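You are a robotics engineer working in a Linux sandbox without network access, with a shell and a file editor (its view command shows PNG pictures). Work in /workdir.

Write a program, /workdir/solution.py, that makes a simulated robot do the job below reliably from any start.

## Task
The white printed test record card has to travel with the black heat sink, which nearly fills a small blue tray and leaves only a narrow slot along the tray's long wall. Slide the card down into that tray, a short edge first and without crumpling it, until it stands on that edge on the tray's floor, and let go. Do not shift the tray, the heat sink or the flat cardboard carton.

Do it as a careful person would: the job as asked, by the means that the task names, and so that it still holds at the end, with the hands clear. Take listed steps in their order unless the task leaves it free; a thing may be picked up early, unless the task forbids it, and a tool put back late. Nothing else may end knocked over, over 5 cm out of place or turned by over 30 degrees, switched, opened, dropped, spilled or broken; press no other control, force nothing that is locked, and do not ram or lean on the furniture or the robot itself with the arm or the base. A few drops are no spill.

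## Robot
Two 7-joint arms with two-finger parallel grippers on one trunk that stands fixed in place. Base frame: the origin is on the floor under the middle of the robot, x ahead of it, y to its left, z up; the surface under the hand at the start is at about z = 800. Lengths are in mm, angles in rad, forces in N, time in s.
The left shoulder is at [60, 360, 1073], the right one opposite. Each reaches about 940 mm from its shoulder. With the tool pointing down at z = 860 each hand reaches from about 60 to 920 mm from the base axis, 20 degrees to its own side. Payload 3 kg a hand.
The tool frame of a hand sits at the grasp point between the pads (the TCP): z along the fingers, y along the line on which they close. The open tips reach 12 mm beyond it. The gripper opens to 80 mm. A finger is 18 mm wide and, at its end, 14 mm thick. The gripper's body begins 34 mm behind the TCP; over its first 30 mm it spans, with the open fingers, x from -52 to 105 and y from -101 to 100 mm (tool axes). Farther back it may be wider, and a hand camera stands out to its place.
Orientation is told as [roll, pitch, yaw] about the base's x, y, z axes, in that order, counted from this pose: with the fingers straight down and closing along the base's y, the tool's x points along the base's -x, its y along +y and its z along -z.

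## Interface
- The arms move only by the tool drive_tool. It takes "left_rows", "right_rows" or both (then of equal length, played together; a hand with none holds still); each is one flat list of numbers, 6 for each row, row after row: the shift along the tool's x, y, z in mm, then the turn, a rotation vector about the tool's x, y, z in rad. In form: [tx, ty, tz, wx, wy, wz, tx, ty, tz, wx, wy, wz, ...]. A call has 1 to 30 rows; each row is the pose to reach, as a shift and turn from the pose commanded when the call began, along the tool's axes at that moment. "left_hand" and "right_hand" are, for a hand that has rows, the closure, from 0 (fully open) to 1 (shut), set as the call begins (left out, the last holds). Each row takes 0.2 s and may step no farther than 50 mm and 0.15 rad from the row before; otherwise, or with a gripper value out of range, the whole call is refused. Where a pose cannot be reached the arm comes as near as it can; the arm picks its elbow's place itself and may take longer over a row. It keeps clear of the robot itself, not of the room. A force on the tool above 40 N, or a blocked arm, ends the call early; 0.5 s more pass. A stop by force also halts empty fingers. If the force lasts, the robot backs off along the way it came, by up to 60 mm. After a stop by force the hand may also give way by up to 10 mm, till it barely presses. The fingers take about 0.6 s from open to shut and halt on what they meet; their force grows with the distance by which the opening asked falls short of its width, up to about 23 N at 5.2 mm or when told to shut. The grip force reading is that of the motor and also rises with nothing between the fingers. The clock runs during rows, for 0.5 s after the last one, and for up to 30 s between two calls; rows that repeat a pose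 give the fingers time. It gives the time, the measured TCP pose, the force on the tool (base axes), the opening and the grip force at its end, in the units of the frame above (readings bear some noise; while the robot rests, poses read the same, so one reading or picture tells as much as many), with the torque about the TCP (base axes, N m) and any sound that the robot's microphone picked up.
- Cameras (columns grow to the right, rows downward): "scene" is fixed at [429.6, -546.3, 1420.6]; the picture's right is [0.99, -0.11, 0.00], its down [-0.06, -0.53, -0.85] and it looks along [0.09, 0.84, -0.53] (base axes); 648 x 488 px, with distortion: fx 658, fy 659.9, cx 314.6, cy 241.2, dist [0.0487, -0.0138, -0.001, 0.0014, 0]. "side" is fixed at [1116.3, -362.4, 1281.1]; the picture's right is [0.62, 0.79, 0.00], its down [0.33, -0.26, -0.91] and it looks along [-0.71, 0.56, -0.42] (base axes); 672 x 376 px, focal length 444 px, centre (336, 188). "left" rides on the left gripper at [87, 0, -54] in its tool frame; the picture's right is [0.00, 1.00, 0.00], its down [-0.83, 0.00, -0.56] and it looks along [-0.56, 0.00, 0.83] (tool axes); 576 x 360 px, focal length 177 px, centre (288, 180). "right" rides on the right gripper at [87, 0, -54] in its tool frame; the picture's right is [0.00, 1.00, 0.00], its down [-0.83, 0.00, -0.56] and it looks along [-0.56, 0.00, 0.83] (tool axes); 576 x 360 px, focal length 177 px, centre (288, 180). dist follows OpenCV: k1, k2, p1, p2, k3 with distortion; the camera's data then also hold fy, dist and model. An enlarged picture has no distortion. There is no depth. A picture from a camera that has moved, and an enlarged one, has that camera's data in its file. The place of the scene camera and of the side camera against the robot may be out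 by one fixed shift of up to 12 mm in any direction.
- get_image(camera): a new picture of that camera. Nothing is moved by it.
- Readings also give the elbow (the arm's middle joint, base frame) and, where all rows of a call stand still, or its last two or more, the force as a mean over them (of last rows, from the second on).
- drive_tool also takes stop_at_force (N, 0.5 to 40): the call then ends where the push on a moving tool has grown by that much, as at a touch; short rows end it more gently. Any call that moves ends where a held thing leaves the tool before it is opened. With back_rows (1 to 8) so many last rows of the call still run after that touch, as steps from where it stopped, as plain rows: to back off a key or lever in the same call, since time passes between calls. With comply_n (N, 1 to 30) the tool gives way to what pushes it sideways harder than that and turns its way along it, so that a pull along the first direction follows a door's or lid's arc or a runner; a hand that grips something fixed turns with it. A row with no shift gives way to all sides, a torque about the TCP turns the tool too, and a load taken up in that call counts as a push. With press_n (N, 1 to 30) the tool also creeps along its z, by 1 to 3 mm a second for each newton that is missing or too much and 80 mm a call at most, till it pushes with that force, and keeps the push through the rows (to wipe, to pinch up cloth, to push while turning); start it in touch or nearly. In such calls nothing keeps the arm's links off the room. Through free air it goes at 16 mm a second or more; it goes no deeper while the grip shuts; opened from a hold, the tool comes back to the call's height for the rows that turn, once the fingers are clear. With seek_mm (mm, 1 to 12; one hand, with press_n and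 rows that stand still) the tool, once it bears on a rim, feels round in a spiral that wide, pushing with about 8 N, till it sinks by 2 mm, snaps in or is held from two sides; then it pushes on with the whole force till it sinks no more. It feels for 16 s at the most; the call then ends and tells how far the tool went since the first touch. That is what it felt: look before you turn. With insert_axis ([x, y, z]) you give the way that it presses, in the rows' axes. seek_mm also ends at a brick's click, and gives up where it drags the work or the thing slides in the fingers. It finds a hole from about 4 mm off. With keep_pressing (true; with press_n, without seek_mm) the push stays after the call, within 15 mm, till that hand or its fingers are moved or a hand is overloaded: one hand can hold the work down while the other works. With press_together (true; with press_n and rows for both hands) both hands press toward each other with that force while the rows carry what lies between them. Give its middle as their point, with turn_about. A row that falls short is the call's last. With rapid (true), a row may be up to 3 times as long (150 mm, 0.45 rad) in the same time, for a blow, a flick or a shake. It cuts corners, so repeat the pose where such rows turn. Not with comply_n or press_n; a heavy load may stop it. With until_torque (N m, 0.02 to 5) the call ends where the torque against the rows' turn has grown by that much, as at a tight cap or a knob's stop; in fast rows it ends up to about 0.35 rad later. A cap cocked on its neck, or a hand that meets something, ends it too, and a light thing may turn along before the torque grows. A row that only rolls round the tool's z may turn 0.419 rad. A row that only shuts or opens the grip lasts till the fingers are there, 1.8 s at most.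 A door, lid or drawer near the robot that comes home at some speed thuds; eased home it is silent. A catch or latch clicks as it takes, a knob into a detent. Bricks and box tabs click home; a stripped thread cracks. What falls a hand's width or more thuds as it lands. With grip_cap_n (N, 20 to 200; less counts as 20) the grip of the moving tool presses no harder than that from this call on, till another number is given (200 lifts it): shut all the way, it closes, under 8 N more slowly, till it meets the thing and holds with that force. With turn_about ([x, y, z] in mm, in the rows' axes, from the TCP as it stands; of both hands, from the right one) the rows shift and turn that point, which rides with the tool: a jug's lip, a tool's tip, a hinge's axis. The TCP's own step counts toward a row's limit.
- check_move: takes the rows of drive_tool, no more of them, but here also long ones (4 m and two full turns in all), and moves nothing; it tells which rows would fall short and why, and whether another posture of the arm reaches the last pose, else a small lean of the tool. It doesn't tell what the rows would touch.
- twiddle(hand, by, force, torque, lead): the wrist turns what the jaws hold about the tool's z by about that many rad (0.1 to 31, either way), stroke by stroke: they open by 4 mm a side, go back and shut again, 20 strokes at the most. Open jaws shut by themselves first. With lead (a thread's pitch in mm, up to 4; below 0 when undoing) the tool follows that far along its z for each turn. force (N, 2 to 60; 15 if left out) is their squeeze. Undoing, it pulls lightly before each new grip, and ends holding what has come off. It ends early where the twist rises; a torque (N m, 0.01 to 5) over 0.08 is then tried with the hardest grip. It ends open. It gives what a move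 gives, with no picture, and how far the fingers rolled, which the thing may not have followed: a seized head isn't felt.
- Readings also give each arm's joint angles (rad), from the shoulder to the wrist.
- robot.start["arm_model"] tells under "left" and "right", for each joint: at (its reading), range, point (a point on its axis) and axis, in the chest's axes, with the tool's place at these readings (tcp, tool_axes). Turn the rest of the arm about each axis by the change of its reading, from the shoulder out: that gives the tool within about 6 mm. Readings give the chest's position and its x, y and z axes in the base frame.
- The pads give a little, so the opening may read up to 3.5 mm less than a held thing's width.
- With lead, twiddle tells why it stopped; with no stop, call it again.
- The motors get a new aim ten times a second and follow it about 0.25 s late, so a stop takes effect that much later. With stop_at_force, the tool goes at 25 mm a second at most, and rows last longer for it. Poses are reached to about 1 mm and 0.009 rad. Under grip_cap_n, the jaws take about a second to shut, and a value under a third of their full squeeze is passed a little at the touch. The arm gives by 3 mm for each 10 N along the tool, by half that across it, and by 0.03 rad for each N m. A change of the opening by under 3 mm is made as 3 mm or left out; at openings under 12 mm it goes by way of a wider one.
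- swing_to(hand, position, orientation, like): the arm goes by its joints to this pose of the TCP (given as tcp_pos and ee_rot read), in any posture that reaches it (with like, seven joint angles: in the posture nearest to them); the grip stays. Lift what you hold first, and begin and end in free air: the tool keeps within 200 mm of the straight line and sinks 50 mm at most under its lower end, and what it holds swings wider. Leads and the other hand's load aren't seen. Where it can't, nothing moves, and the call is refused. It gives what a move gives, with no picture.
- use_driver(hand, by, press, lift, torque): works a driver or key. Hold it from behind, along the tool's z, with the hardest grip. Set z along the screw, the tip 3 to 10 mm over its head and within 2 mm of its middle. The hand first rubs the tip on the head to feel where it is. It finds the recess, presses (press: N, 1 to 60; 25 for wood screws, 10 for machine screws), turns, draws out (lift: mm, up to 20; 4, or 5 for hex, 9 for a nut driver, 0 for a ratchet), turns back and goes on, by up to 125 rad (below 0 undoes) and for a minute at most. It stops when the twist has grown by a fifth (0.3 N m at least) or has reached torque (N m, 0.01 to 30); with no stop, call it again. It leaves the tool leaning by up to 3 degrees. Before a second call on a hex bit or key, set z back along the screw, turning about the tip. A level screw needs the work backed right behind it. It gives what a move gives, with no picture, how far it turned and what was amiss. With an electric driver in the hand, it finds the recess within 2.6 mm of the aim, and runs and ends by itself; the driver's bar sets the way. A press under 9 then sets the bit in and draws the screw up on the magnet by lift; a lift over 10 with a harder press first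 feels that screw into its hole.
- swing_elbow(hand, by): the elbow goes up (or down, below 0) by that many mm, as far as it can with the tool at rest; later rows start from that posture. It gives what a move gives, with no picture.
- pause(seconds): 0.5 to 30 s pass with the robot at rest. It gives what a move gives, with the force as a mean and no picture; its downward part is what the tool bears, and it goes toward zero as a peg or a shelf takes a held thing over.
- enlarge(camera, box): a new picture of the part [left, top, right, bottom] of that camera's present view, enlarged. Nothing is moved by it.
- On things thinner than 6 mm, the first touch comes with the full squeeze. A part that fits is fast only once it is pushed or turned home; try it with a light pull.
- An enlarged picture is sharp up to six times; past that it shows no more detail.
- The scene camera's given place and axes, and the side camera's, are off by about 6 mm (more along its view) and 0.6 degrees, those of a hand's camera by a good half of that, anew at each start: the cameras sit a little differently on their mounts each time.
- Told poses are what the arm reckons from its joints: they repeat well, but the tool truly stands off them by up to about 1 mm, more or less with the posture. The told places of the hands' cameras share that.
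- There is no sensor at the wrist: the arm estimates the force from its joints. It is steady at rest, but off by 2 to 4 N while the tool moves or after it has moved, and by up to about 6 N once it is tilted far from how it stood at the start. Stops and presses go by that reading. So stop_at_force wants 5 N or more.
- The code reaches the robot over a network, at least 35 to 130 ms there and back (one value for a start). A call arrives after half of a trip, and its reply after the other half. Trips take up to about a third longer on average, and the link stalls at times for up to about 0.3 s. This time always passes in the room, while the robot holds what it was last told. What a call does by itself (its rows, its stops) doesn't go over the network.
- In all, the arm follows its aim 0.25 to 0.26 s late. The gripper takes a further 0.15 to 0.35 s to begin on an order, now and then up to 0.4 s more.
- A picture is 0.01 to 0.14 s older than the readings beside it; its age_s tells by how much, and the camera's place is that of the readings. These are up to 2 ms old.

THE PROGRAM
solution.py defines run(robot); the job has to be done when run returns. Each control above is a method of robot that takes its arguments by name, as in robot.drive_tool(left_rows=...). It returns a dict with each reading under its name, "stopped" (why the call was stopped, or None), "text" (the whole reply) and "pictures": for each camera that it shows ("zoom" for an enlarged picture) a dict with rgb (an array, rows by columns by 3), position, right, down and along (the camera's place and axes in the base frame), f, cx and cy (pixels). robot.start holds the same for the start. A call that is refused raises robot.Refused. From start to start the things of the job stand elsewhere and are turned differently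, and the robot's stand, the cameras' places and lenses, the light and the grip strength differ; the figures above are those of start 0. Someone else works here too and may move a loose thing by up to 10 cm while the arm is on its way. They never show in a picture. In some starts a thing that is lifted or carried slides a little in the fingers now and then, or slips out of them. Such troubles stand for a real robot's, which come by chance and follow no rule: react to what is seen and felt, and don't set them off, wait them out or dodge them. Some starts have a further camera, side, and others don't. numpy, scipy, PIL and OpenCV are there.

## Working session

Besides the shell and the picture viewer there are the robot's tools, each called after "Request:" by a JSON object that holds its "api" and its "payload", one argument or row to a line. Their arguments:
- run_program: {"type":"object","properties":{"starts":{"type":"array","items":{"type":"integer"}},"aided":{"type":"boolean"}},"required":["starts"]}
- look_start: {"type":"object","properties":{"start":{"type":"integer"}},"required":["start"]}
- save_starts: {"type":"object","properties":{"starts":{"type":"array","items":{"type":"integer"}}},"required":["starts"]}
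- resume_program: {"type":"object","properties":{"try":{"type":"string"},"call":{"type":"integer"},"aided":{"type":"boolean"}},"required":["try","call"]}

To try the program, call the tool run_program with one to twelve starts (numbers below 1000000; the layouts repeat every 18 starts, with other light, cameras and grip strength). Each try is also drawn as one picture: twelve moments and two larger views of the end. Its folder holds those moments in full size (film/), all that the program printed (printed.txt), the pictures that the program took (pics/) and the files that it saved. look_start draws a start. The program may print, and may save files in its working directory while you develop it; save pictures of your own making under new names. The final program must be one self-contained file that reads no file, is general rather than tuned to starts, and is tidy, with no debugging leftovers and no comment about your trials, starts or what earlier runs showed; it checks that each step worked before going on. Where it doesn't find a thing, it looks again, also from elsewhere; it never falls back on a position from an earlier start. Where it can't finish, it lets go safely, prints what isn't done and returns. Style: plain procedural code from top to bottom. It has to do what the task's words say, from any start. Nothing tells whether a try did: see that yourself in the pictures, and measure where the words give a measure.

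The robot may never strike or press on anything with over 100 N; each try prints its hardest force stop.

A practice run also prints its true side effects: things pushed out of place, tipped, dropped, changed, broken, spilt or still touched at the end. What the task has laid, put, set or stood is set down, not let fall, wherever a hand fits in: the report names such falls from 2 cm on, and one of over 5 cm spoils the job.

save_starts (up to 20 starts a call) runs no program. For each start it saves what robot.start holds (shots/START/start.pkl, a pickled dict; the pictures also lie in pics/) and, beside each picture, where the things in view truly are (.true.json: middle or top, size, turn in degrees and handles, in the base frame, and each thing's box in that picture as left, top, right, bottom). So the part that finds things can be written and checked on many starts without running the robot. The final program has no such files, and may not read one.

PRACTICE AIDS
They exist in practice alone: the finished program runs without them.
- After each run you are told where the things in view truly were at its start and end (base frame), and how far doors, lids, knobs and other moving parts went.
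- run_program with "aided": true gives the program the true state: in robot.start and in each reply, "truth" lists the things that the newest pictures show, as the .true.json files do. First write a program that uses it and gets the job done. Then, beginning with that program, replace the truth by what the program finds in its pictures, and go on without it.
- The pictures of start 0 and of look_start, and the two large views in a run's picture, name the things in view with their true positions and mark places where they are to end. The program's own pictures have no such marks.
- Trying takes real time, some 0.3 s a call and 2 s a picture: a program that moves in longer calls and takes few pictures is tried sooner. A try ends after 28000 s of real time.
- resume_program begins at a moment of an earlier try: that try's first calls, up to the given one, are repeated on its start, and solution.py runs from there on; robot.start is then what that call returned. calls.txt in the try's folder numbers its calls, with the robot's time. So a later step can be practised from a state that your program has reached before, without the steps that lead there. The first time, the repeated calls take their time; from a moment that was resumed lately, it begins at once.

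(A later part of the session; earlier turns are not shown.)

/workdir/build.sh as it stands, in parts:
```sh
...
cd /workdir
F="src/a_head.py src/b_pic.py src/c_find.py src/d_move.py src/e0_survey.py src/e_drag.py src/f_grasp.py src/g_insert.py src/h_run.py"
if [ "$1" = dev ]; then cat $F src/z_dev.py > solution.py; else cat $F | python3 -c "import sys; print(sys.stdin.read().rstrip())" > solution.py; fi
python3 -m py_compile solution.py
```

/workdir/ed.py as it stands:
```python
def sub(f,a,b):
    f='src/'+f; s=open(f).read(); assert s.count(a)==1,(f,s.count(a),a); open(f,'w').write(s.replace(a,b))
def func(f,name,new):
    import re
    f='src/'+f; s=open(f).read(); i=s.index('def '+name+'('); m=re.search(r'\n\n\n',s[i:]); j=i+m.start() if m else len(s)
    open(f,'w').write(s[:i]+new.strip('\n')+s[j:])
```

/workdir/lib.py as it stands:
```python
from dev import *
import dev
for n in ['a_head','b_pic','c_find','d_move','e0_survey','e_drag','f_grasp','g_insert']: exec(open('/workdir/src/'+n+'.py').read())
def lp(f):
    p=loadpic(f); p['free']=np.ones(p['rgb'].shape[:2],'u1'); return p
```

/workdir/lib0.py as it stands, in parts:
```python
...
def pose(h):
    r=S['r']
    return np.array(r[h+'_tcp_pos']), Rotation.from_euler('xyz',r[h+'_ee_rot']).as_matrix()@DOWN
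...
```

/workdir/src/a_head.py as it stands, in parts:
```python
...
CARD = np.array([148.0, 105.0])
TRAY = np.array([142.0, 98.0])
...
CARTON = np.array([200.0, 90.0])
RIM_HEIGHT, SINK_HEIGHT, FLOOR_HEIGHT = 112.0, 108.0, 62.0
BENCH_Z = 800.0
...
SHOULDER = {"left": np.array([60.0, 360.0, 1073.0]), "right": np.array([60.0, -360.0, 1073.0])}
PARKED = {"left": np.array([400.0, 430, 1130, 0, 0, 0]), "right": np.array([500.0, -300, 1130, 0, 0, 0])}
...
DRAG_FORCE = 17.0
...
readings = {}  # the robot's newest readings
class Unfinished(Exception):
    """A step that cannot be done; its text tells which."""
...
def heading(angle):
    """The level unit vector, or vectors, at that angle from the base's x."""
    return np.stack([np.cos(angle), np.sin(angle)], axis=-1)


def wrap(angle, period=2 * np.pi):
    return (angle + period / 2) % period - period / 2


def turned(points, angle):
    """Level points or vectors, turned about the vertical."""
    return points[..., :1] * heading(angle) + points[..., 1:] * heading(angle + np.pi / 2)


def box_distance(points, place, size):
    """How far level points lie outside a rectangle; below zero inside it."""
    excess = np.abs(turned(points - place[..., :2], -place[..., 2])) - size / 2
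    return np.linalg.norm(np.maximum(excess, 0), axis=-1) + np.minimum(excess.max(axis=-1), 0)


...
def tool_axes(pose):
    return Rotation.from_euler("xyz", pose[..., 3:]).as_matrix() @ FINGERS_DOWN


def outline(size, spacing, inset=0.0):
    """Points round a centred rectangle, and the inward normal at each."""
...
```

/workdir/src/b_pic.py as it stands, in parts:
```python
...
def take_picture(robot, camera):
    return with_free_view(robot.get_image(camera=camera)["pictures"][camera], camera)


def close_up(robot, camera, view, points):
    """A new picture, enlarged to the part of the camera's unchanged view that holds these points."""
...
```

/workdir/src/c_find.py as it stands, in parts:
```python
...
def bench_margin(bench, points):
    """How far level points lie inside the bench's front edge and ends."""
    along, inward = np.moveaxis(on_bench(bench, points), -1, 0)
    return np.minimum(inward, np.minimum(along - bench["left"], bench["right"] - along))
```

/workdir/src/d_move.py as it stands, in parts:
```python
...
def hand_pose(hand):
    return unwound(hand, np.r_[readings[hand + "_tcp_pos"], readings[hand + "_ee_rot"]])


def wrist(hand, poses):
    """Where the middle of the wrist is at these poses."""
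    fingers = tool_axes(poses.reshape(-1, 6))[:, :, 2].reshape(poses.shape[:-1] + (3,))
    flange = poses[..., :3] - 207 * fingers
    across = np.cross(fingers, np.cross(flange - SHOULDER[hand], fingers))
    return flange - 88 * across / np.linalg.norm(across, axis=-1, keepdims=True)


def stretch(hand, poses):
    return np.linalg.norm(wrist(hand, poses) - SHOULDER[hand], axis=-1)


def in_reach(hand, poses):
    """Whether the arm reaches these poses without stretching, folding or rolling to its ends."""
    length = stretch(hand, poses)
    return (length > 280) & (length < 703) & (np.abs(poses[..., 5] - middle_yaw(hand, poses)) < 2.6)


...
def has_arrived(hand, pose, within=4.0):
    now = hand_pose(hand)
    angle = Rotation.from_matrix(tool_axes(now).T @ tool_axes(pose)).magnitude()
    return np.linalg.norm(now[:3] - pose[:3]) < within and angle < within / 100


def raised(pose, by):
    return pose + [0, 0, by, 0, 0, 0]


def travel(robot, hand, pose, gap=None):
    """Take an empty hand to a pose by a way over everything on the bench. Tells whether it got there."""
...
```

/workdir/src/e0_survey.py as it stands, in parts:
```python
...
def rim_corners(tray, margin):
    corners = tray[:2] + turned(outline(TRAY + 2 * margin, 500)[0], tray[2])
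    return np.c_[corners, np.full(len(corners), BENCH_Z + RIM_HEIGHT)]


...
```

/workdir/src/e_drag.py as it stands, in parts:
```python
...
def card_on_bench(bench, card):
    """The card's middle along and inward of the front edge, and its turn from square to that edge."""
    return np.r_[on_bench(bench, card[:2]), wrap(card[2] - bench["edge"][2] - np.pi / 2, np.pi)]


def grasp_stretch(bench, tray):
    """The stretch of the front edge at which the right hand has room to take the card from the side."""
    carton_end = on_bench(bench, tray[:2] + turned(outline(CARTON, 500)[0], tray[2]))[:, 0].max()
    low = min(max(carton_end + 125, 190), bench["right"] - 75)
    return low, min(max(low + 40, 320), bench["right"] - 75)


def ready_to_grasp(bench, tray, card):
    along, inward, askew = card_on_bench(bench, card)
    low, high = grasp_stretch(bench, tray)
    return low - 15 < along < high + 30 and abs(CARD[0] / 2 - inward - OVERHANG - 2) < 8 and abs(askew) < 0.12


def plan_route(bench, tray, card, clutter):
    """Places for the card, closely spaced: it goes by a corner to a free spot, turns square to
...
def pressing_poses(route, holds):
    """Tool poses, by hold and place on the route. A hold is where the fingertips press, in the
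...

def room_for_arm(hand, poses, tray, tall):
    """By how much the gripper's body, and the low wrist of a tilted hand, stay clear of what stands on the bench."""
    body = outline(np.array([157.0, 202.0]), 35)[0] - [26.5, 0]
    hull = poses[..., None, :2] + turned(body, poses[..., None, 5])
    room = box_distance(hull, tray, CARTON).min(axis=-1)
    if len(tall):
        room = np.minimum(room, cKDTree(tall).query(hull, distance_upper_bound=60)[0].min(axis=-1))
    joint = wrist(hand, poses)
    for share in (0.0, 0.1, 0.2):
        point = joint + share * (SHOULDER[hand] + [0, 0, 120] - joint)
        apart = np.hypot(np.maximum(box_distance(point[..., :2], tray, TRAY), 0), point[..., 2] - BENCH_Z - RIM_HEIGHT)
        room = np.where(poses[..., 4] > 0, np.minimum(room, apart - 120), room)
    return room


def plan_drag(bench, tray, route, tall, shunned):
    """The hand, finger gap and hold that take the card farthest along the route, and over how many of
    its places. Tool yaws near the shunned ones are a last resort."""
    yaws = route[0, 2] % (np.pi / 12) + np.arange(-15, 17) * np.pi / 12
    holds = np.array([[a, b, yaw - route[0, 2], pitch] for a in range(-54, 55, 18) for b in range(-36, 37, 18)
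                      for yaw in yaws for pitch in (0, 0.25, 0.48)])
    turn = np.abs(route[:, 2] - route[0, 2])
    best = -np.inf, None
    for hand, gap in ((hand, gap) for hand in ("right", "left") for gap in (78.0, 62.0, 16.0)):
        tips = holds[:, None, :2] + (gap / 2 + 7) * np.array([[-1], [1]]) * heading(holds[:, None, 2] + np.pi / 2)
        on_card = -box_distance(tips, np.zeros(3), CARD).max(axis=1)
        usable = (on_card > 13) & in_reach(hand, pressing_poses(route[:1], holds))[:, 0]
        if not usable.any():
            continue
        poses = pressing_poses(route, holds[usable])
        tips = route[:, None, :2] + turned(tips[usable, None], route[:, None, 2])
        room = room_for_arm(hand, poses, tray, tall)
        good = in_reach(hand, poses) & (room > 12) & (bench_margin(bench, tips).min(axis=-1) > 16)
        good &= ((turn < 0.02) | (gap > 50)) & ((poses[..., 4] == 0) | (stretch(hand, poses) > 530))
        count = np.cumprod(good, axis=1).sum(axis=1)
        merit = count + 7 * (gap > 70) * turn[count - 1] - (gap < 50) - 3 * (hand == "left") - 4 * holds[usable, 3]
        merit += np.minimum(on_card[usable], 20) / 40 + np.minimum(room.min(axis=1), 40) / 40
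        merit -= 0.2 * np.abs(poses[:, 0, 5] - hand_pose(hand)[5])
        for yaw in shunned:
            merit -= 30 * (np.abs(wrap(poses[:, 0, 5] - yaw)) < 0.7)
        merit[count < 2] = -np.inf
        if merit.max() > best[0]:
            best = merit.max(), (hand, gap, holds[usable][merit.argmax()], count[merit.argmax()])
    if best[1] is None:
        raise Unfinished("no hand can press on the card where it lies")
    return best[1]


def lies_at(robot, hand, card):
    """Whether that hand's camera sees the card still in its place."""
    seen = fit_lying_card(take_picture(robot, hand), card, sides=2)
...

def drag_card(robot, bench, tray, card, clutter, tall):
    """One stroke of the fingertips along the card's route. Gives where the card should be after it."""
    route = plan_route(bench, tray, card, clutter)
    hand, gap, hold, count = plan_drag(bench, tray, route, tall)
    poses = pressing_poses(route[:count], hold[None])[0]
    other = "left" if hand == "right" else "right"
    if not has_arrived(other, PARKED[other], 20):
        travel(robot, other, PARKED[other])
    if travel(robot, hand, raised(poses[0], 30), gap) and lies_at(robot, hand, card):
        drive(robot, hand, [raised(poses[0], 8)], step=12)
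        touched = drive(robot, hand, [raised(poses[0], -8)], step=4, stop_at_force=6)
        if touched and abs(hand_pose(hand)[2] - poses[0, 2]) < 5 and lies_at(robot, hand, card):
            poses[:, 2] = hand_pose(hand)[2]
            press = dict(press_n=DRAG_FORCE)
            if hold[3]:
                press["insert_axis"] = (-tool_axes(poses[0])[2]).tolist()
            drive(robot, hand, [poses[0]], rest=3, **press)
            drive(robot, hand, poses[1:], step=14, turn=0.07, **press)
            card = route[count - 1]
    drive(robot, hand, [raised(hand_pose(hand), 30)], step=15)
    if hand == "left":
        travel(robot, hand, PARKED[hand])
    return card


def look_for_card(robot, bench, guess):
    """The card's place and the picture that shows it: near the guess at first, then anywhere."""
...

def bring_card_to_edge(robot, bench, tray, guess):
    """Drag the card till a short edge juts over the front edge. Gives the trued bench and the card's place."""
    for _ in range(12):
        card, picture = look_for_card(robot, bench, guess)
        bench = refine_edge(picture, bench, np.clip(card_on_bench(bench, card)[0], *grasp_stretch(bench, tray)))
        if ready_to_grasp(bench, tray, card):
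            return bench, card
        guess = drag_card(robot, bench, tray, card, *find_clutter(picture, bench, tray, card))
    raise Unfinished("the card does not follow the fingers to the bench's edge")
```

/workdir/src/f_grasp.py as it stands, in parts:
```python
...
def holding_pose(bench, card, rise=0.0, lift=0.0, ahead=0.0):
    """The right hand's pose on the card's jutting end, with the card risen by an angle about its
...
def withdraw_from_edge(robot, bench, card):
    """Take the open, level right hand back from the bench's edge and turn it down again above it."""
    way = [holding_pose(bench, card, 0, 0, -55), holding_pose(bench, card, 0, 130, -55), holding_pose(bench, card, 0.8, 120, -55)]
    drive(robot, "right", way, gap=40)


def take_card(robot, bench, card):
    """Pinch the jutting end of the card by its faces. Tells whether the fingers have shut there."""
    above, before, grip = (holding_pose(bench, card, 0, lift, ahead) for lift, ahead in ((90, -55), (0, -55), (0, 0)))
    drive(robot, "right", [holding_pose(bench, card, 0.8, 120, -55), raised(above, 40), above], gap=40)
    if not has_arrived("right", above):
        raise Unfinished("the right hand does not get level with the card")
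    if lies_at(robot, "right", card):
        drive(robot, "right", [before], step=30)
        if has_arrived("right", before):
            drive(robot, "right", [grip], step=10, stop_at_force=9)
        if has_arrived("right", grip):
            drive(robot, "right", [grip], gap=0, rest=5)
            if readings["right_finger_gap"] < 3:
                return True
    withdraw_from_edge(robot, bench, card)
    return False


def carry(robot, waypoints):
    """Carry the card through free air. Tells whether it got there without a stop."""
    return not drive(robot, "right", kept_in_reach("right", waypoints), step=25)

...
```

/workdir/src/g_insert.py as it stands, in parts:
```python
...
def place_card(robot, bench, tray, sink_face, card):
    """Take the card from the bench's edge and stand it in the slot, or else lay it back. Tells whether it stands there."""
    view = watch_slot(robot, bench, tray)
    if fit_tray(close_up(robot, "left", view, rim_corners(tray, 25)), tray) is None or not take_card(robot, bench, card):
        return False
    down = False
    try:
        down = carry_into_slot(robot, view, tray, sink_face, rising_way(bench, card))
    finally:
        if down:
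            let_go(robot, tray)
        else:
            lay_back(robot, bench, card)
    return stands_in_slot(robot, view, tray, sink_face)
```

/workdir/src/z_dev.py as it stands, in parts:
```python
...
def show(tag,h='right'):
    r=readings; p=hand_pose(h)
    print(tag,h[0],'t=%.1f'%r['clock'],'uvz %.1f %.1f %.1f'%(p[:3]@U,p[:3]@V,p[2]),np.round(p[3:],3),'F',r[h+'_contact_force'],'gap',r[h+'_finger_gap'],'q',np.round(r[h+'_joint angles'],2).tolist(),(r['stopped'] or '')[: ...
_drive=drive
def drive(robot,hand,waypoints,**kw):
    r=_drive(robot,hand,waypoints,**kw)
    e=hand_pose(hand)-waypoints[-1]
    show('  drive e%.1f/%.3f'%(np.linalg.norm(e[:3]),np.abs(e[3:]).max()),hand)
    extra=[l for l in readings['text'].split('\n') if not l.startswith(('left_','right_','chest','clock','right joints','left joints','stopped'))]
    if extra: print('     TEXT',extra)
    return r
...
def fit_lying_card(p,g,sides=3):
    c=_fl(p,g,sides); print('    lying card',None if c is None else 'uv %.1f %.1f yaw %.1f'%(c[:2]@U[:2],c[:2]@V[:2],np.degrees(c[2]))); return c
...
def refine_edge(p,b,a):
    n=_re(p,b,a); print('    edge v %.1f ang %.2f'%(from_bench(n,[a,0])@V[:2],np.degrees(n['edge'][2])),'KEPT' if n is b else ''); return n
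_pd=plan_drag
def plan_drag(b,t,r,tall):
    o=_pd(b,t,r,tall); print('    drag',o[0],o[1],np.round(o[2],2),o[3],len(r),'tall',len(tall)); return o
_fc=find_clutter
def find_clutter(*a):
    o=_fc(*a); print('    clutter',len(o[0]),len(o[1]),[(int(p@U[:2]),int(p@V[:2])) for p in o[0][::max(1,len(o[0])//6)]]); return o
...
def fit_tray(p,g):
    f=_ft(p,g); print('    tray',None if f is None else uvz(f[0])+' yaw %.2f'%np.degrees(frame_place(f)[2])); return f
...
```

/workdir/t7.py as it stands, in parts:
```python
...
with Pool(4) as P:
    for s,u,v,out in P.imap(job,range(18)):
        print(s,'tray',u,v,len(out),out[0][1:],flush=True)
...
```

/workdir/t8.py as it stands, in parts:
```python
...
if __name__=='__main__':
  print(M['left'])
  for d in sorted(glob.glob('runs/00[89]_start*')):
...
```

```bash
cd /workdir && sed -i "s/m=M\[hand\]; J=.*/m=M[hand]; J=[dict(at=a,point=p,axis=x) for a,p,x in zip(m['at'],m['point'],m['axis'])]/; s/  print(M\['left'\])//" t8.py && python3 t8.py
```

```text
008_start16 r 25.7 tcp err 3 wrist [656. 382. 962.] [636. 390. 959.] ax6 [-0.95  0.27 -0.13] [ 0.87 -0.49  0.01] fore [ 0.3   0.82 -0.49] [ 0.46  0.81 -0.36] 
008_start16 r 34.5 tcp err 4 wrist [ 544.  433. 1006.] [525. 436. 996.] ax6 [-0.89  0.04 -0.45] [ 0.88 -0.12  0.46] fore [ 0.3   0.8  -0.52] [ 0.31  0.88 -0.36] 
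008_start16 r 56.0 tcp err 2 wrist [620. 386. 995.] [605. 391. 995.] ax6 [-0.96  0.28  0.01] [ 0.87 -0.48 -0.07] fore [ 0.23  0.81 -0.54] [ 0.42  0.82 -0.4 ] 
009_start10 l 46.3 tcp err 3 wrist [436. 550. 999.] [438. 529. 986.] ax6 [0.01 0.89 0.46] [ 0.14 -0.88 -0.45] fore [-0.83 -0.25  0.5 ] [ 0.88  0.31 -0.35] 
009_start10 l 56.7 tcp err 4 wrist [342. 509. 960.] [342. 449. 959.] ax6 [0.29 0.93 0.21] [ 0.38 -0.92  0.13] fore [-0.68  0.04  0.73] [ 0.7   0.19 -0.68] 
009_start3 r 24.1 tcp err 8 wrist [620. 386. 998.] [593. 395. 994.] ax6 [-0.97  0.19 -0.12] [ 0.91 -0.42  0.05] fore [ 0.23  0.82 -0.53] [ 0.4   0.82 -0.41] 
009_start3 r 29.6 tcp err 5 wrist [ 582.  254. 1000.] [544. 261. 993.] ax6 [-0.98 -0.01 -0.18] [ 0.92 -0.37  0.1 ] fore [ 0.14  0.58 -0.8 ] [ 0.32  0.62 -0.71] 
009_start4 r 26.6 tcp err 5 wrist [630. 384. 985.] [601. 391. 973.] ax6 [-0.9   0.07 -0.42] [ 0.89 -0.25  0.38] fore [ 0.32  0.76 -0.56] [ 0.41  0.81 -0.42] 
009_start4 r 34.6 tcp err 3 wrist [610. 227. 959.] [545. 238. 958.] ax6 [-0.96 -0.16 -0.21] [ 0.57 -0.76 -0.32] fore [ 0.09  0.57 -0.82] [ 0.3   0.55 -0.78] 
009_start7 l 45.9 tcp err 5 wrist [393. 609. 957.] [398. 596. 959.] ax6 [-0.29  0.96 -0.03] [ 0.49 -0.86  0.14] fore [-0.79 -0.22  0.57] [ 0.82  0.4  -0.42] LEANT
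009_start7 l 193.9 tcp err 5 wrist [398. 599. 961.] [403. 580. 958.] ax6 [-0.24  0.97  0.01] [ 0.47 -0.88  0.12] fore [-0.8  -0.21  0.56] [ 0.82  0.38 -0.43] LEANT
009_start7 l 254.1 tcp err 3 wrist [401. 571. 960.] [408. 546. 959.] ax6 [-0.15  0.99  0.06] [ 0.41 -0.91  0.08] fore [-0.79 -0.16  0.6 ] [ 0.82  0.33 -0.46] LEANT
009_start7 r 280.0 tcp err 5 wrist [518. 442. 977.] [485. 444. 965.] ax6 [-0.92 -0.11 -0.39] [ 0.94 -0.13  0.3 ] fore [ 0.11  0.85 -0.51] [ 0.25  0.88 -0.4 ] 
009_start7 r 287.6 tcp err 3 wrist [579. 232. 968.] [501. 234. 957.] ax6 [-0.87 -0.37 -0.32] [ 0.64 -0.72 -0.28] fore [ 0.07  0.54 -0.84] [ 0.25  0.54 -0.81] 
009_start8 r 29.2 tcp err 7 wrist [665. 375. 989.] [650. 383. 993.] ax6 [-0.95  0.31 -0.06] [ 0.86 -0.51  0.01] fore [ 0.3   0.82 -0.49] [ 0.48  0.81 -0.34] 
009_start8 r 34.4 tcp err 4 wrist [ 583.  306. 1001.] [547. 313. 993.] ax6 [-0.98  0.03 -0.18] [ 0.93 -0.35  0.11] fore [ 0.15  0.66 -0.74] [ 0.33  0.7  -0.64] 
009_start9 r 25.0 tcp err 5 wrist [617. 407. 997.] [597. 413. 991.] ax6 [-0.88  0.1  -0.46] [ 0.86 -0.23  0.46] fore [ 0.35  0.79 -0.5 ] [ 0.41  0.85 -0.33] 
009_start9 r 32.7 tcp err 3 wrist [585. 278. 983.] [523. 281. 962.] ax6 [-0.84 -0.32 -0.44] [ 0.94 -0.02  0.34] fore [ 0.2   0.56 -0.8 ] [ 0.28  0.62 -0.73] 
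```

```bash
cd /workdir && python3 - <<'EOF'
from ed import *
func('d_move.py','wrist','''
def wrist(hand, poses):
    """At these poses: the middle of the wrist, the fingers' direction and the wrist's axis, which points
    to the arm's right."""
    fingers = tool_axes(poses.reshape(-1, 6))[:, :, 2].reshape(poses.shape[:-1] + (3,))
    flange = poses[..., :3] - 207 * fingers
    axis = np.cross(fingers, flange - SHOULDER[hand])
    axis /= np.linalg.norm(axis, axis=-1, keepdims=True)
    return flange - 88 * np.cross(axis, fingers), fingers, axis
''')
sub('d_move.py','np.linalg.norm(wrist(hand, poses) - SHOULDER[hand], axis=-1)','np.linalg.norm(wrist(hand, poses)[0] - SHOULDER[hand], axis=-1)')
sub('d_move.py','def in_reach(hand, poses):','def in_reach(hand, poses, longest=703):')
sub('d_move.py','(length < 703)','(length < longest)')
func('e_drag.py','room_for_arm','''
def room_for_arm(hand, poses, tray, tall):
    """By how much the gripper's body and the wrist stay clear of what stands on the bench."""
    body = outline(np.array([157.0, 202.0]), 35)[0] - [26.5, 0]
    hull = poses[..., None, :2] + turned(body, poses[..., None, 5])
    room = box_distance(hull, tray, CARTON).min(axis=-1)
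    if len(tall):
        room = np.minimum(room, cKDTree(tall).query(hull, distance_upper_bound=60)[0].min(axis=-1))
    middle, fingers, axis = wrist(hand, poses)
    motor = middle + 85 * axis
    forearm = motor + 0.15 * (SHOULDER[hand] + [0, 0, 200] - motor)
    for ball in (poses[..., :3] - 130 * fingers, poses[..., :3] - 207 * fingers, middle, motor, forearm):
        beside = np.maximum(box_distance(ball[..., :2], tray, TRAY), 0)
        above = ball[..., 2] - BENCH_Z
        room = np.minimum(room, np.minimum(np.hypot(beside, np.maximum(above - RIM_HEIGHT, 0)), above) - 60)
    return room
''')
func('e_drag.py','plan_drag','''
def plan_drag(bench, tray, route, tall, shunned):
    """The hand, finger gap and hold that take the card farthest along the route, and over how many of
    its places. Tool yaws near the shunned ones are a last resort."""
    yaws = route[0, 2] % (np.pi / 12) + np.arange(-15, 17) * np.pi / 12
    holds = np.array([[a, b, yaw - route[0, 2], pitch] for a in (-62, -50, -35, -18, 0, 18, 35, 50, 62)
                      for b in (-41, -32, -18, 0, 18, 32, 41) for yaw in yaws for pitch in (0, 0.25, 0.48, 0.6)])
    turn = np.abs(route[:, 2] - route[0, 2])
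    best = -np.inf, None
    for hand, gap in ((hand, gap) for hand in ("right", "left") for gap in (78.0, 62.0, 0.0)):
        tips = holds[:, None, :2] + (gap / 2 + 7) * np.array([[-1], [1]]) * heading(holds[:, None, 2] + np.pi / 2)
        on_card = -box_distance(tips, np.zeros(3), CARD).max(axis=1)
        usable = (on_card > 9) & in_reach(hand, pressing_poses(route[:1], holds), 712)[:, 0]
        usable &= (gap > 0) | (np.abs(wrap(holds[:, 2], np.pi / 6)) < 0.1) | (holds[:, 3] > 0.3)
        if not usable.any():
            continue
        poses = pressing_poses(route, holds[usable])
        tips = route[:, None, :2] + turned(tips[usable, None], route[:, None, 2])
        room, length = room_for_arm(hand, poses, tray, tall), stretch(hand, poses)
        good = in_reach(hand, poses, 712) & (room > 12) & (bench_margin(bench, tips).min(axis=-1) > 16)
        good &= ((turn < 0.02) | (gap > 0)) & ((poses[..., 4] == 0) | (length > 530))
        count = np.cumprod(good, axis=1).sum(axis=1)
        merit = count + 7 * (gap > 70) * turn[count - 1] - 2 * (gap == 0) - 3 * (hand == "left")
        merit += np.minimum(on_card[usable], 18) / 3 + np.minimum(room.min(axis=1), 40) / 40
        merit -= 15 * holds[usable, 3] ** 2 + np.maximum(length[:, 0] - 698, 0) / 2
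        merit -= 0.2 * np.abs(poses[:, 0, 5] - hand_pose(hand)[5])
        for yaw in shunned:
            merit -= 30 * (np.abs(wrap(poses[:, 0, 5] - yaw)) < 0.7)
        merit[count < 2] = -np.inf
        if merit.max() > best[0]:
            best = merit.max(), (hand, gap, holds[usable][merit.argmax()], count[merit.argmax()])
    if best[1] is None:
        raise Unfinished("no hand can press on the card where it lies")
    return best[1]
''')
sub('e_drag.py','''        usable &= (gap > 0) | (np.abs(wrap(holds[:, 2], np.pi / 6)) < 0.1) | (holds[:, 3] > 0.3)
''','')
EOF
sed -i 's/Pool(4)/Pool(2)/; s/range(18))/map(int,sys.argv[1:]))/; s/if .FAIL. in o\[3\]\[-1:\] or len(o\[3\])>3: print(.    .,o\[1:\])/dr,dl=np.hypot(o[1]-297,o[2]+212),np.hypot(o[1]+212,o[2]-297)\n            if "FAIL" in o[3][-1:] or len(o[3])>3 or dr>880: print("    ",o[1:],"R %d L %d"%(dr,dl))/' t7.py; time timeout 570 python3 t7.py 4 7 8 10 12 13 14 16 17
```

```text
4 tray 350 553 13 (709, 508, ['r78/0.48:22', 'r62/0.00:3'])
     (809, 508, ['r62/0.48:25', 'r78/0.00:6', 'r62/0.00:2']) R 883 L 1042
     (795, 558, ['r62/0.60:17', 'r78/0.00:15', 'r62/0.00:2']) R 917 L 1040
     (759, 595, ['r0/0.60:16', 'r78/0.00:16', 'r62/0.00:2']) R 929 L 1015
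     (709, 608, ['r62/0.60:16', 'r78/0.00:15', 'r62/0.00:2']) R 917 L 972
     (659, 595, ['r62/0.48:15', 'r78/0.00:13', 'r62/0.00:2']) R 884 L 920
7 tray 334 482 10 (569, 586, ['l62/0.25:23', 'r62/0.00:2'])
     (669, 586, ['r62/0.48:14', 'r78/0.00:10', 'r62/0.00:2']) R 880 L 927
     (655, 636, ['r62/0.48:15', 'r78/0.00:13', 'r62/0.00:2']) R 920 L 930
     (619, 672, ['r0/0.60:17', 'r78/0.00:14', 'r62/0.00:2']) R 940 L 911
     (569, 686, ['l0/0.25:23', 'r78/0.00:9', 'r62/0.00:2']) R 938 L 872
     (519, 672, ['l62/0.25:33']) R 911 L 821
8 tray 350 422 10 (721, 473, ['r78/0.25:14', 'r62/0.00:2'])
     (807, 523, ['r0/0.48:16', 'r78/0.00:7', 'r62/0.00:2']) R 894 L 1043
     (771, 560, ['r0/0.48:16', 'r78/0.00:7', 'r62/0.00:2']) R 905 L 1017
     (721, 573, ['r0/0.48:15', 'r78/0.00:6', 'r62/0.00:2']) R 892 L 972
10 tray 209 533 13 (492, 625, ['l78/0.00:29', 'r62/0.00:2'])
     (592, 625, ['r78/0.60:27', 'r62/0.00:4']) R 887 L 868
     (579, 675, ['l78/0.60:27', 'r78/0.00:8', 'r62/0.00:2']) R 930 L 876
     (542, 712, ['l78/0.48:30', 'r78/0.00:8', 'r62/0.00:2']) R 955 L 860
     (492, 725, ['l78/0.25:37', 'r62/0.00:3']) R 957 L 823
     (442, 712, ['l78/0.00:37', 'r62/0.00:2']) R 935 L 774
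     (406, 675, ['l78/0.00:33', 'r62/0.00:4']) R 893 L 724
12 tray 240 533 13 (540, 597, ['r78/0.48:19', 'r62/0.00:2'])
     (627, 647, ['l62/0.60:23', 'r62/0.00:2']) R 920 L 909
     (590, 684, ['l62/0.48:26', 'r62/0.00:2']) R 942 L 890
     (540, 697, ['l78/0.48:26', 'r62/0.00:3']) R 940 L 851
     (490, 684, ['l78/0.25:26', 'r62/0.00:2']) R 916 L 801
13 tray 350 533 9 (561, 526, ['r78/0.25:18', 'r62/0.00:2'])
     (611, 612, ['l0/0.25:18', 'r78/0.00:7', 'r62/0.00:2']) R 881 L 881
14 tray 214 483 10 (301, 665, ['l78/0.00:43', 'r62/0.00:2'])
     (401, 665, ['l78/0.00:32', 'r62/0.00:4']) R 883 L 714
     (388, 715, ['l78/0.00:37', 'r62/0.00:4']) R 931 L 731
     (351, 751, ['l78/0.00:39', 'r62/0.00:6']) R 964 L 723
     (301, 765, ['l62/0.00:40', 'r78/0.00:8', 'r62/0.00:2']) R 977 L 694
     (251, 751, ['l0/0.00:36', 'r78/0.00:13', 'r62/0.00:2']) R 964 L 648
     (215, 715, ['l78/0.00:50', 'r62/0.00:3']) R 930 L 597
     (201, 665, ['l78/0.00:51', 'r62/0.00:2']) R 882 L 553
16 tray 399 570 13 (737, 555, ['r78/0.60:26', 'r62/0.00:3'])
     (737, 555, ['r78/0.60:26', 'r62/0.00:3']) R 884 L 983
     (837, 555, ['r0/0.60:17', 'r78/0.00:16', 'r62/0.00:4']) R 938 L 1080
     (824, 605, ['FAIL']) R 972 L 1080
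     (787, 641, ['FAIL']) R 983 L 1056
     (737, 655, ['FAIL']) R 972 L 1014
     (687, 641, ['r0/0.60:15', 'r78/0.00:16', 'r62/0.00:4']) R 937 L 962
     (650, 605, ['r78/0.60:26', 'r62/0.00:4']) R 889 L 915
     (824, 505, ['r78/0.48:28', 'r62/0.25:7']) R 889 L 1056
17 tray 327 482 13 (726, 521, ['r78/0.48:20', 'r62/0.00:2'])
     (826, 521, ['r0/0.48:17', 'r78/0.00:11', 'r62/0.00:2']) R 903 L 1061
     (813, 571, ['r0/0.60:17', 'r78/0.00:12', 'r62/0.00:2']) R 937 L 1060
     (776, 608, ['FAIL']) R 949 L 1035
     (726, 621, ['r0/0.60:16', 'r78/0.00:12', 'r62/0.00:2']) R 936 L 992
     (676, 608, ['r0/0.48:16', 'r78/0.00:10', 'r62/0.00:2']) R 903 L 940
real	1m6.239s
user	2m2.472s
sys	0m4.958s
```

```bash
cd /workdir && python3 - <<'EOF'
from ed import *
sub('e_drag.py','''        merit = count + 7 * (gap > 70) * turn[count - 1] - 2 * (gap == 0) - 3 * (hand == "left")
        merit += np.minimum(on_card[usable], 18) / 3 + np.minimum(room.min(axis=1), 40) / 40
        merit -= 15 * holds[usable, 3] ** 2 + np.maximum(length[:, 0] - 698, 0) / 2
        merit -= 0.2 * np.abs(poses[:, 0, 5] - hand_pose(hand)[5])
''','''        least_room = np.minimum.accumulate(room, axis=1)[np.arange(len(count)), count - 1]
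        merit = count / 2 + 4 * (gap > 70) * turn[count - 1] - 2 * (gap == 0) - 3 * (hand == "left")
        merit += np.minimum(on_card[usable], 18) / 3 + np.minimum(least_room, 40) / 12
        merit -= np.interp(holds[usable, 3], [0, 0.25, 0.48, 0.6], [0, 1.5, 4, 14])
        merit -= np.maximum(length[:, 0] - 698, 0) / 2 + 0.2 * np.abs(poses[:, 0, 5] - hand_pose(hand)[5])
''')
func('e_drag.py','lies_at','''
def still_at(robot, hand, card, sides):
    """The card's place as that hand's camera has it from so many of its sides, or None where it has moved."""
    seen = fit_lying_card(take_picture(robot, hand), card, sides)
    if seen is None or np.linalg.norm(seen[:2] - card[:2]) > 18 or abs(wrap(seen[2] - card[2])) > 0.08:
        return None
    return np.r_[seen[:2], card[2] + wrap(seen[2] - card[2])]
''')
func('e_drag.py','drag_card','''
def touch_card(robot, hand, card, pose):
    """Lower the fingertips on to the card. Tells whether they rest on it, at the bench's height."""
    if still_at(robot, hand, card, 2) is None:
        return False
    drive(robot, hand, [raised(pose, 8)], step=12)
    touched = drive(robot, hand, [raised(pose, -12)], step=4, stop_at_force=6)
    return bool(touched) and abs(hand_pose(hand)[2] - pose[2]) < 5 and still_at(robot, hand, card, 1) is not None


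def drag_card(robot, bench, tray, card, picture, shunned):
    """One stroke of the fingertips along the card's route. Gives where the card should be after it.
    The yaw of a stroke that fails joins the shunned ones."""
    clutter, tall = find_clutter(picture, bench, tray, card)
    route = plan_route(bench, tray, card, clutter)
    hand, gap, hold, count = plan_drag(bench, tray, route, tall, shunned)
    poses = pressing_poses(route[:count], hold[None])[0]
    if hand == "left":
        travel(robot, "right", PARKED["right"])
    pressing = travel(robot, hand, raised(poses[0], 30), gap) and touch_card(robot, hand, card, poses[0])
    if pressing:
        poses[:, 2] = hand_pose(hand)[2]
        press = dict(press_n=DRAG_FORCE, insert_axis=(-tool_axes(poses[0])[2]).tolist())
        drive(robot, hand, [poses[0]], rest=3, **press)
        pressing = not drive(robot, hand, poses[1:], step=14, turn=0.07, **press)
    if not pressing:
        shunned.append(poses[0, 5])
    drive(robot, hand, [raised(hand_pose(hand), 35)], step=15)
    if hand == "left":
        travel(robot, hand, PARKED[hand])
    return route[count - 1] if pressing else card
''')
func('e_drag.py','bring_card_to_edge','''
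def bring_card_to_edge(robot, bench, tray, guess):
    """Drag the card till a short edge juts over the front edge. Gives the trued bench and the card's place."""
    card, shunned = None, []
    for _ in range(12):
        before = card
        card, picture = look_for_card(robot, bench, guess)
        bench = refine_edge(picture, bench, np.clip(card_on_bench(bench, card)[0], *grasp_stretch(bench, tray)))
        if ready_to_grasp(bench, tray, card):
            return bench, card
        if before is not None and np.linalg.norm(card[:2] - before[:2]) > 20:
            shunned.clear()
        guess = drag_card(robot, bench, tray, card, picture, shunned)
    raise Unfinished("the card does not follow the fingers to the bench's edge")
''')
func('f_grasp.py','take_card','''
def take_card(robot, bench, card):
    """Pinch the jutting end of the card by its faces. Gives the place that it is taken from, or None."""
    above = holding_pose(bench, card, 0, 90, -55)
    drive(robot, "right", [holding_pose(bench, card, 0.8, 120, -55), raised(above, 40), above], gap=40)
    if not has_arrived("right", above):
        raise Unfinished("the right hand does not get level with the card")
    seen = still_at(robot, "right", card, 3)
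    if seen is not None:
        card = (card + seen) / 2
        before, grip = holding_pose(bench, card, 0, 0, -55), holding_pose(bench, card)
        drive(robot, "right", [before], step=30)
        if has_arrived("right", before):
            drive(robot, "right", [grip], step=10, stop_at_force=9)
        if has_arrived("right", grip):
            drive(robot, "right", [grip], gap=0, rest=5)
            if readings["right_finger_gap"] < 3:
                return card
    withdraw_from_edge(robot, bench, card)
    return None
''')
sub('g_insert.py','''    if fit_tray(close_up(robot, "left", view, rim_corners(tray, 25)), tray) is None or not take_card(robot, bench, card):
        return False
''','''    if fit_tray(close_up(robot, "left", view, rim_corners(tray, 25)), tray) is None:
        return False
    card = take_card(robot, bench, card)
    if card is None:
        return False
''')
sub('z_dev.py','''def plan_drag(b,t,r,tall):
    o=_pd(b,t,r,tall);''','''def plan_drag(b,t,r,tall,sh):
    o=_pd(b,t,r,tall,sh);''')
sub('z_dev.py',"'q',np.round(r[h+'_joint angles'],2).tolist()","'q',np.round(r[h+'_joint angles'],2).tolist(),'el',round(r[h+'_elbow'][2])")
sub('z_dev.py',"(r['stopped'] or '')[:110]","(r['stopped'] or '')[:200]")
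sub('z_dev.py',"'right joints','left joints','stopped'","'right joints','left joints','stopped','hardest','stops so'")
EOF
./build.sh dev; sed -i 's/or dr>880/or dr>1880/' t7.py;  timeout 570 python3 t7.py 4 7 10 12 13 14 16 17
```

```text
4 tray 350 553 13 (709, 508, ['r78/0.48:22', 'r62/0.00:3'])
7 tray 334 482 10 (569, 586, ['r62/0.25:13', 'r78/0.00:11', 'r62/0.00:2'])
10 tray 209 533 13 (492, 625, ['l78/0.00:27', 'r62/0.00:4'])
12 tray 240 533 13 (540, 597, ['r78/0.48:19', 'r62/0.00:2'])
13 tray 350 533 9 (561, 526, ['r78/0.25:18', 'r62/0.00:2'])
14 tray 214 483 10 (301, 665, ['l78/0.00:41', 'r62/0.00:4'])
16 tray 399 570 13 (737, 555, ['r78/0.48:23', 'r62/0.00:3', 'r62/0.00:5'])
     (837, 555, ['r0/0.60:17', 'r78/0.00:16', 'r62/0.00:3', 'r62/0.00:2']) R 938 L 1080
     (824, 605, ['FAIL']) R 972 L 1080
     (787, 641, ['FAIL']) R 983 L 1056
     (737, 655, ['FAIL']) R 972 L 1014
     (687, 641, ['r0/0.60:15', 'r78/0.00:16', 'r62/0.00:3', 'r62/0.00:2']) R 937 L 962
17 tray 327 482 13 (726, 521, ['r78/0.48:20', 'r62/0.00:2'])
     (776, 608, ['FAIL']) R 949 L 1035
```

Request:
{"api": "run_program", "payload": {
  "starts": [7,9,13,15,17,34,25,28,30,32,40,49],
  "aided": true
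}}

```text
start 7: the program ran to its end; ended at 130 s after 69 calls; force stops 0; side effects: none; picture: runs/010_start7/film.png
truly, at the start (base frame, mm): test record card middle [817.0, 12.0, 800.0], turned -167.0 degrees; small box top [578.0, 105.0, 862.0], turned -45.0 degrees; heat sink middle [583.0, 110.0, 885.0], turned -45.0 degrees; small blue tray middle [578.0, 105.0, 885.0], turned -45.0 degrees; flat carton middle [576.0, 103.0, 829.0], turned -45.0 degrees; parts bin middle [778.0, 502.0, 863.0], turned -45.0 degrees
truly, at the end (base frame, mm): test record card middle [563.0, 91.0, 936.0], turned 45.0 degrees; small box top [578.0, 105.0, 862.0], turned -45.0 degrees; heat sink middle [583.0, 110.0, 885.0], turned -45.0 degrees; small blue tray middle [578.0, 105.0, 885.0], turned -45.0 degrees
    drag right 0.0 [-35.   -18.     2.62   0.25] 15 23 tall 0
    drag right 78.0 [18.    0.    2.09  0.  ] 8 9 tall 0
    drag right 62.0 [18.    0.    0.79  0.  ] 4 4 tall 0
OUTCOME down
The card stands in the slot.

start 9: the program ran to its end; ended at 112 s after 57 calls; force stops 0; side effects: none; picture: runs/010_start9/film.png
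truly, at the start (base frame, mm): test record card middle [849.0, -175.0, 800.0], turned 172.0 degrees; small box top [568.0, 115.0, 862.0], turned -45.0 degrees; heat sink middle [573.0, 120.0, 885.0], turned -45.0 degrees; small blue tray middle [568.0, 115.0, 885.0], turned -45.0 degrees; flat carton middle [566.0, 113.0, 829.0], turned -45.0 degrees
truly, at the end (base frame, mm): test record card middle [553.0, 101.0, 936.0], turned 45.0 degrees; small box top [568.0, 115.0, 862.0], turned -45.0 degrees; heat sink middle [573.0, 120.0, 885.0], turned -45.0 degrees; small blue tray middle [568.0, 115.0, 885.0], turned -45.0 degrees
    drag right 78.0 [0.   0.   2.36 0.48] 20 22 tall 0
    drag right 62.0 [18.    0.   -0.79  0.  ] 6 6 tall 0
OUTCOME down
The card stands in the slot.

start 13: the program ran to its end; ended at 112 s after 57 calls; force stops 0; side effects: none; picture: runs/010_start13/film.png
truly, at the start (base frame, mm): test record card middle [769.0, -25.0, 800.0], turned -166.0 degrees; small box top [625.0, 130.0, 862.0], turned -45.0 degrees; heat sink middle [630.0, 135.0, 885.0], turned -45.0 degrees; small blue tray middle [625.0, 130.0, 885.0], turned -45.0 degrees; flat carton middle [623.0, 128.0, 829.0], turned -45.0 degrees
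truly, at the end (base frame, mm): test record card middle [608.0, 117.0, 936.0], turned 45.0 degrees; small box top [625.0, 130.0, 862.0], turned -45.0 degrees; heat sink middle [630.0, 135.0, 885.0], turned -45.0 degrees
    drag right 78.0 [18.    0.    2.36  0.25] 17 18 tall 0
    drag right 62.0 [18.    0.    0.52  0.  ] 5 5 tall 0
OUTCOME down
The card stands in the slot.

start 15: the program ran to its end; ended at 172 s after 98 calls; force stops 0; side effects: none; picture: runs/010_start15/film.png
truly, at the start (base frame, mm): test record card middle [700.0, -22.0, 800.0], turned 50.0 degrees; small box top [460.0, 224.0, 862.0], turned -45.0 degrees; heat sink middle [465.0, 229.0, 885.0], turned -45.0 degrees; small blue tray middle [460.0, 224.0, 885.0], turned -45.0 degrees; flat carton middle [457.0, 222.0, 829.0], turned -45.0 degrees
truly, at the end (base frame, mm): test record card middle [445.0, 210.0, 936.0], turned 45.0 degrees; heat sink middle [465.0, 229.0, 885.0], turned -45.0 degrees; small blue tray middle [460.0, 224.0, 885.0], turned -45.0 degrees; flat carton middle [457.0, 222.0, 829.0], turned -45.0 degrees
    drag right 62.0 [18.    0.   -0.79  0.  ] 10 10 tall 0
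    drag right 62.0 [18.    0.   -0.79  0.  ] 3 3 tall 0
    drag right 62.0 [-18.     0.     2.36   0.25] 14 19 tall 0
    drag right 62.0 [18.    0.   -0.79  0.  ] 5 5 tall 0
OUTCOME down
The card stands in the slot.

start 17: the program ran to its end; ended at 109 s after 57 calls; force stops 0; side effects: none; picture: runs/010_start17/film.png
truly, at the start (base frame, mm): test record card middle [883.0, -145.0, 800.0], turned 73.0 degrees; small box top [573.0, 110.0, 862.0], turned -45.0 degrees; heat sink middle [578.0, 115.0, 885.0], turned -45.0 degrees; small blue tray middle [573.0, 110.0, 885.0], turned -45.0 degrees; flat carton middle [571.0, 108.0, 829.0], turned -45.0 degrees; parts bin middle [849.0, 431.0, 863.0], turned -45.0 degrees
truly, at the end (base frame, mm): test record card middle [556.0, 96.0, 936.0], turned -135.0 degrees; small box top [573.0, 110.0, 862.0], turned -45.0 degrees; heat sink middle [578.0, 115.0, 885.0], turned -45.0 degrees; small blue tray middle [573.0, 110.0, 885.0], turned -45.0 degrees
    drag right 78.0 [18.    0.    2.36  0.48] 19 20 tall 0
    drag right 62.0 [18.    0.   -0.79  0.  ] 4 4 tall 0
OUTCOME down
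The card stands in the slot.

start 34: the program ran to its end; ended at 114 s after 58 calls; force stops 0; side effects: none; picture: runs/010_start34/film.png
truly, at the start (base frame, mm): test record card middle [914.0, -129.0, 800.0], turned -45.0 degrees; heat sink middle [691.0, 126.0, 885.0], turned -45.0 degrees; small blue tray middle [686.0, 121.0, 885.0], turned -45.0 degrees; flat carton middle [684.0, 118.0, 829.0], turned -45.0 degrees
truly, at the end (base frame, mm): test record card middle [671.0, 105.0, 936.0], turned 45.0 degrees; small box top [686.0, 121.0, 862.0], turned -45.0 degrees
    drag right 78.0 [-18.   -18.     4.45   0.48] 26 28 tall 0
    drag right 62.0 [ 0.    0.   -0.26  0.  ] 6 6 tall 0
OUTCOME down
     TEXT ['right hand out of reach, approached as far as the arm can: row 4 (row 4: the arm is stretched; short by 15.0 mm and 0.0 rad)']
The card stands in the slot.

start 25: the program ran to its end; ended at 127 s after 67 calls; force stops 0; side effects: none; picture: runs/010_start25/film.png
truly, at the start (base frame, mm): test record card middle [817.0, 12.0, 800.0], turned -167.0 degrees; small box top [578.0, 105.0, 862.0], turned -45.0 degrees; small blue tray middle [578.0, 105.0, 885.0], turned -45.0 degrees; heat sink middle [583.0, 110.0, 885.0], turned -45.0 degrees; flat carton middle [576.0, 103.0, 829.0], turned -45.0 degrees; parts bin middle [778.0, 502.0, 863.0], turned -45.0 degrees
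truly, at the end (base frame, mm): test record card middle [564.0, 90.0, 936.0], turned 45.0 degrees; small box top [578.0, 105.0, 862.0], turned -45.0 degrees; heat sink middle [583.0, 110.0, 885.0], turned -45.0 degrees; small blue tray middle [578.0, 105.0, 885.0], turned -45.0 degrees
    drag right 0.0 [-50.   -32.     1.83   0.  ] 13 23 tall 0
    drag right 78.0 [18.    0.    2.09  0.  ] 11 12 tall 0
    drag right 62.0 [18.    0.    0.79  0.  ] 5 5 tall 0
OUTCOME down
The card stands in the slot.

start 28: the program ran to its end; ended at 150 s after 79 calls; force stops 0; side effects: none; picture: runs/010_start28/film.png
truly, at the start (base frame, mm): test record card middle [791.0, 94.0, 800.0], turned 129.0 degrees; small box top [525.0, 229.0, 862.0], turned -45.0 degrees; heat sink middle [530.0, 234.0, 885.0], turned -45.0 degrees; small blue tray middle [525.0, 229.0, 885.0], turned -45.0 degrees; flat carton middle [523.0, 227.0, 829.0], turned -45.0 degrees
truly, at the end (base frame, mm): test record card middle [510.0, 215.0, 936.0], turned -135.0 degrees; small box top [525.0, 229.0, 862.0], turned -45.0 degrees; heat sink middle [530.0, 234.0, 885.0], turned -45.0 degrees; small blue tray middle [525.0, 229.0, 885.0], turned -45.0 degrees; flat carton middle [523.0, 227.0, 829.0], turned -45.0 degrees
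    drag left 78.0 [0.   0.   0.79 0.  ] 28 30 tall 152
    lying card None
    drag left 78.0 [ 0.    0.   -0.79  0.  ] 28 30 tall 165
    drag right 78.0 [18.    0.   -0.79  0.  ] 6 7 tall 0
    drag right 62.0 [18.    0.   -0.79  0.  ] 4 4 tall 0
OUTCOME down
The card stands in the slot.

start 30: the program ran to its end; ended at 132 s after 66 calls; force stops 0; side effects: none; picture: runs/010_start30/film.png
truly, at the start (base frame, mm): test record card middle [805.0, 40.0, 800.0], turned 66.0 degrees; small box top [547.0, 207.0, 862.0], turned -45.0 degrees; heat sink middle [552.0, 212.0, 885.0], turned -45.0 degrees; small blue tray middle [547.0, 207.0, 885.0], turned -45.0 degrees; flat carton middle [544.0, 205.0, 829.0], turned -45.0 degrees
truly, at the end (base frame, mm): test record card middle [531.0, 193.0, 936.0], turned -135.0 degrees; small box top [547.0, 207.0, 862.0], turned -45.0 degrees; heat sink middle [552.0, 212.0, 885.0], turned -45.0 degrees; small blue tray middle [547.0, 207.0, 885.0], turned -45.0 degrees; flat carton middle [544.0, 205.0, 829.0], turned -45.0 degrees
    drag right 78.0 [18.    0.    2.36  0.48] 18 19 tall 12
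    lying card None
    drag left 62.0 [18.    0.   -4.71  0.25] 17 19 tall 0
    drag right 62.0 [18.    0.   -0.79  0.  ] 5 5 tall 0
OUTCOME down
The card stands in the slot.

start 32: the program ran to its end; ended at 122 s after 59 calls; force stops 0; side effects: none; picture: runs/010_start32/film.png
truly, at the start (base frame, mm): test record card middle [684.0, 257.0, 800.0], turned 103.0 degrees; small box top [494.0, 190.0, 862.0], turned -45.0 degrees; heat sink middle [499.0, 195.0, 885.0], turned -45.0 degrees; small blue tray middle [494.0, 190.0, 885.0], turned -45.0 degrees; flat carton middle [491.0, 188.0, 829.0], turned -45.0 degrees; steel pin middle [880.0, 82.0, 804.0], turned -45.0 degrees; blue screw tray middle [686.0, 615.0, 831.0], turned -45.0 degrees
truly, at the end (base frame, mm): test record card middle [479.0, 175.0, 936.0], turned -135.0 degrees; small box top [494.0, 190.0, 862.0], turned -45.0 degrees; heat sink middle [499.0, 195.0, 885.0], turned -45.0 degrees; small blue tray middle [494.0, 190.0, 885.0], turned -45.0 degrees; flat carton middle [491.0, 188.0, 829.0], turned -45.0 degrees
    drag left 78.0 [ 0.   18.   -1.31  0.  ] 37 41 tall 698
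    drag right 62.0 [18.    0.   -0.52  0.  ] 8 8 tall 0
OUTCOME down
The card stands in the slot.

start 40: the program ran to its end; ended at 121 s after 67 calls; force stops 1, the hardest at 40 N; side effects: none; picture: runs/010_start40/film.png
truly, at the start (base frame, mm): test record card middle [861.0, -142.0, 800.0], turned 172.0 degrees; small box top [639.0, 145.0, 862.0], turned -45.0 degrees; heat sink middle [644.0, 150.0, 885.0], turned -45.0 degrees; small blue tray middle [639.0, 145.0, 885.0], turned -45.0 degrees; flat carton middle [637.0, 142.0, 829.0], turned -45.0 degrees
truly, at the end (base frame, mm): test record card middle [626.0, 129.0, 936.0], turned 45.0 degrees; small box top [639.0, 145.0, 862.0], turned -45.0 degrees; heat sink middle [644.0, 150.0, 885.0], turned -45.0 degrees; small blue tray middle [639.0, 145.0, 885.0], turned -45.0 degrees
    drag right 78.0 [0.   0.   2.62 0.48] 20 22 tall 0
    drag right 78.0 [18.    0.   -0.79  0.  ] 9 10 tall 0
    drag right 62.0 [18.    0.   -0.79  0.  ] 4 4 tall 0
OUTCOME down
The card stands in the slot.

start 49: the program ran to its end; ended at 103 s after 57 calls; force stops 0; side effects: none; picture: runs/010_start49/film.png
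truly, at the start (base frame, mm): test record card middle [769.0, -24.0, 800.0], turned -166.0 degrees; small box top [625.0, 130.0, 862.0], turned -45.0 degrees; heat sink middle [630.0, 135.0, 885.0], turned -45.0 degrees; small blue tray middle [625.0, 130.0, 885.0], turned -45.0 degrees; flat carton middle [623.0, 128.0, 829.0], turned -45.0 degrees
truly, at the end (base frame, mm): test record card middle [611.0, 115.0, 936.0], turned 46.0 degrees; small box top [625.0, 130.0, 862.0], turned -45.0 degrees; heat sink middle [630.0, 135.0, 885.0], turned -45.0 degrees
    drag right 78.0 [18.    0.    2.36  0.25] 17 18 tall 0
    drag right 62.0 [18.    0.   -0.52  0.  ] 5 5 tall 0
OUTCOME down
The card stands in the slot.
```

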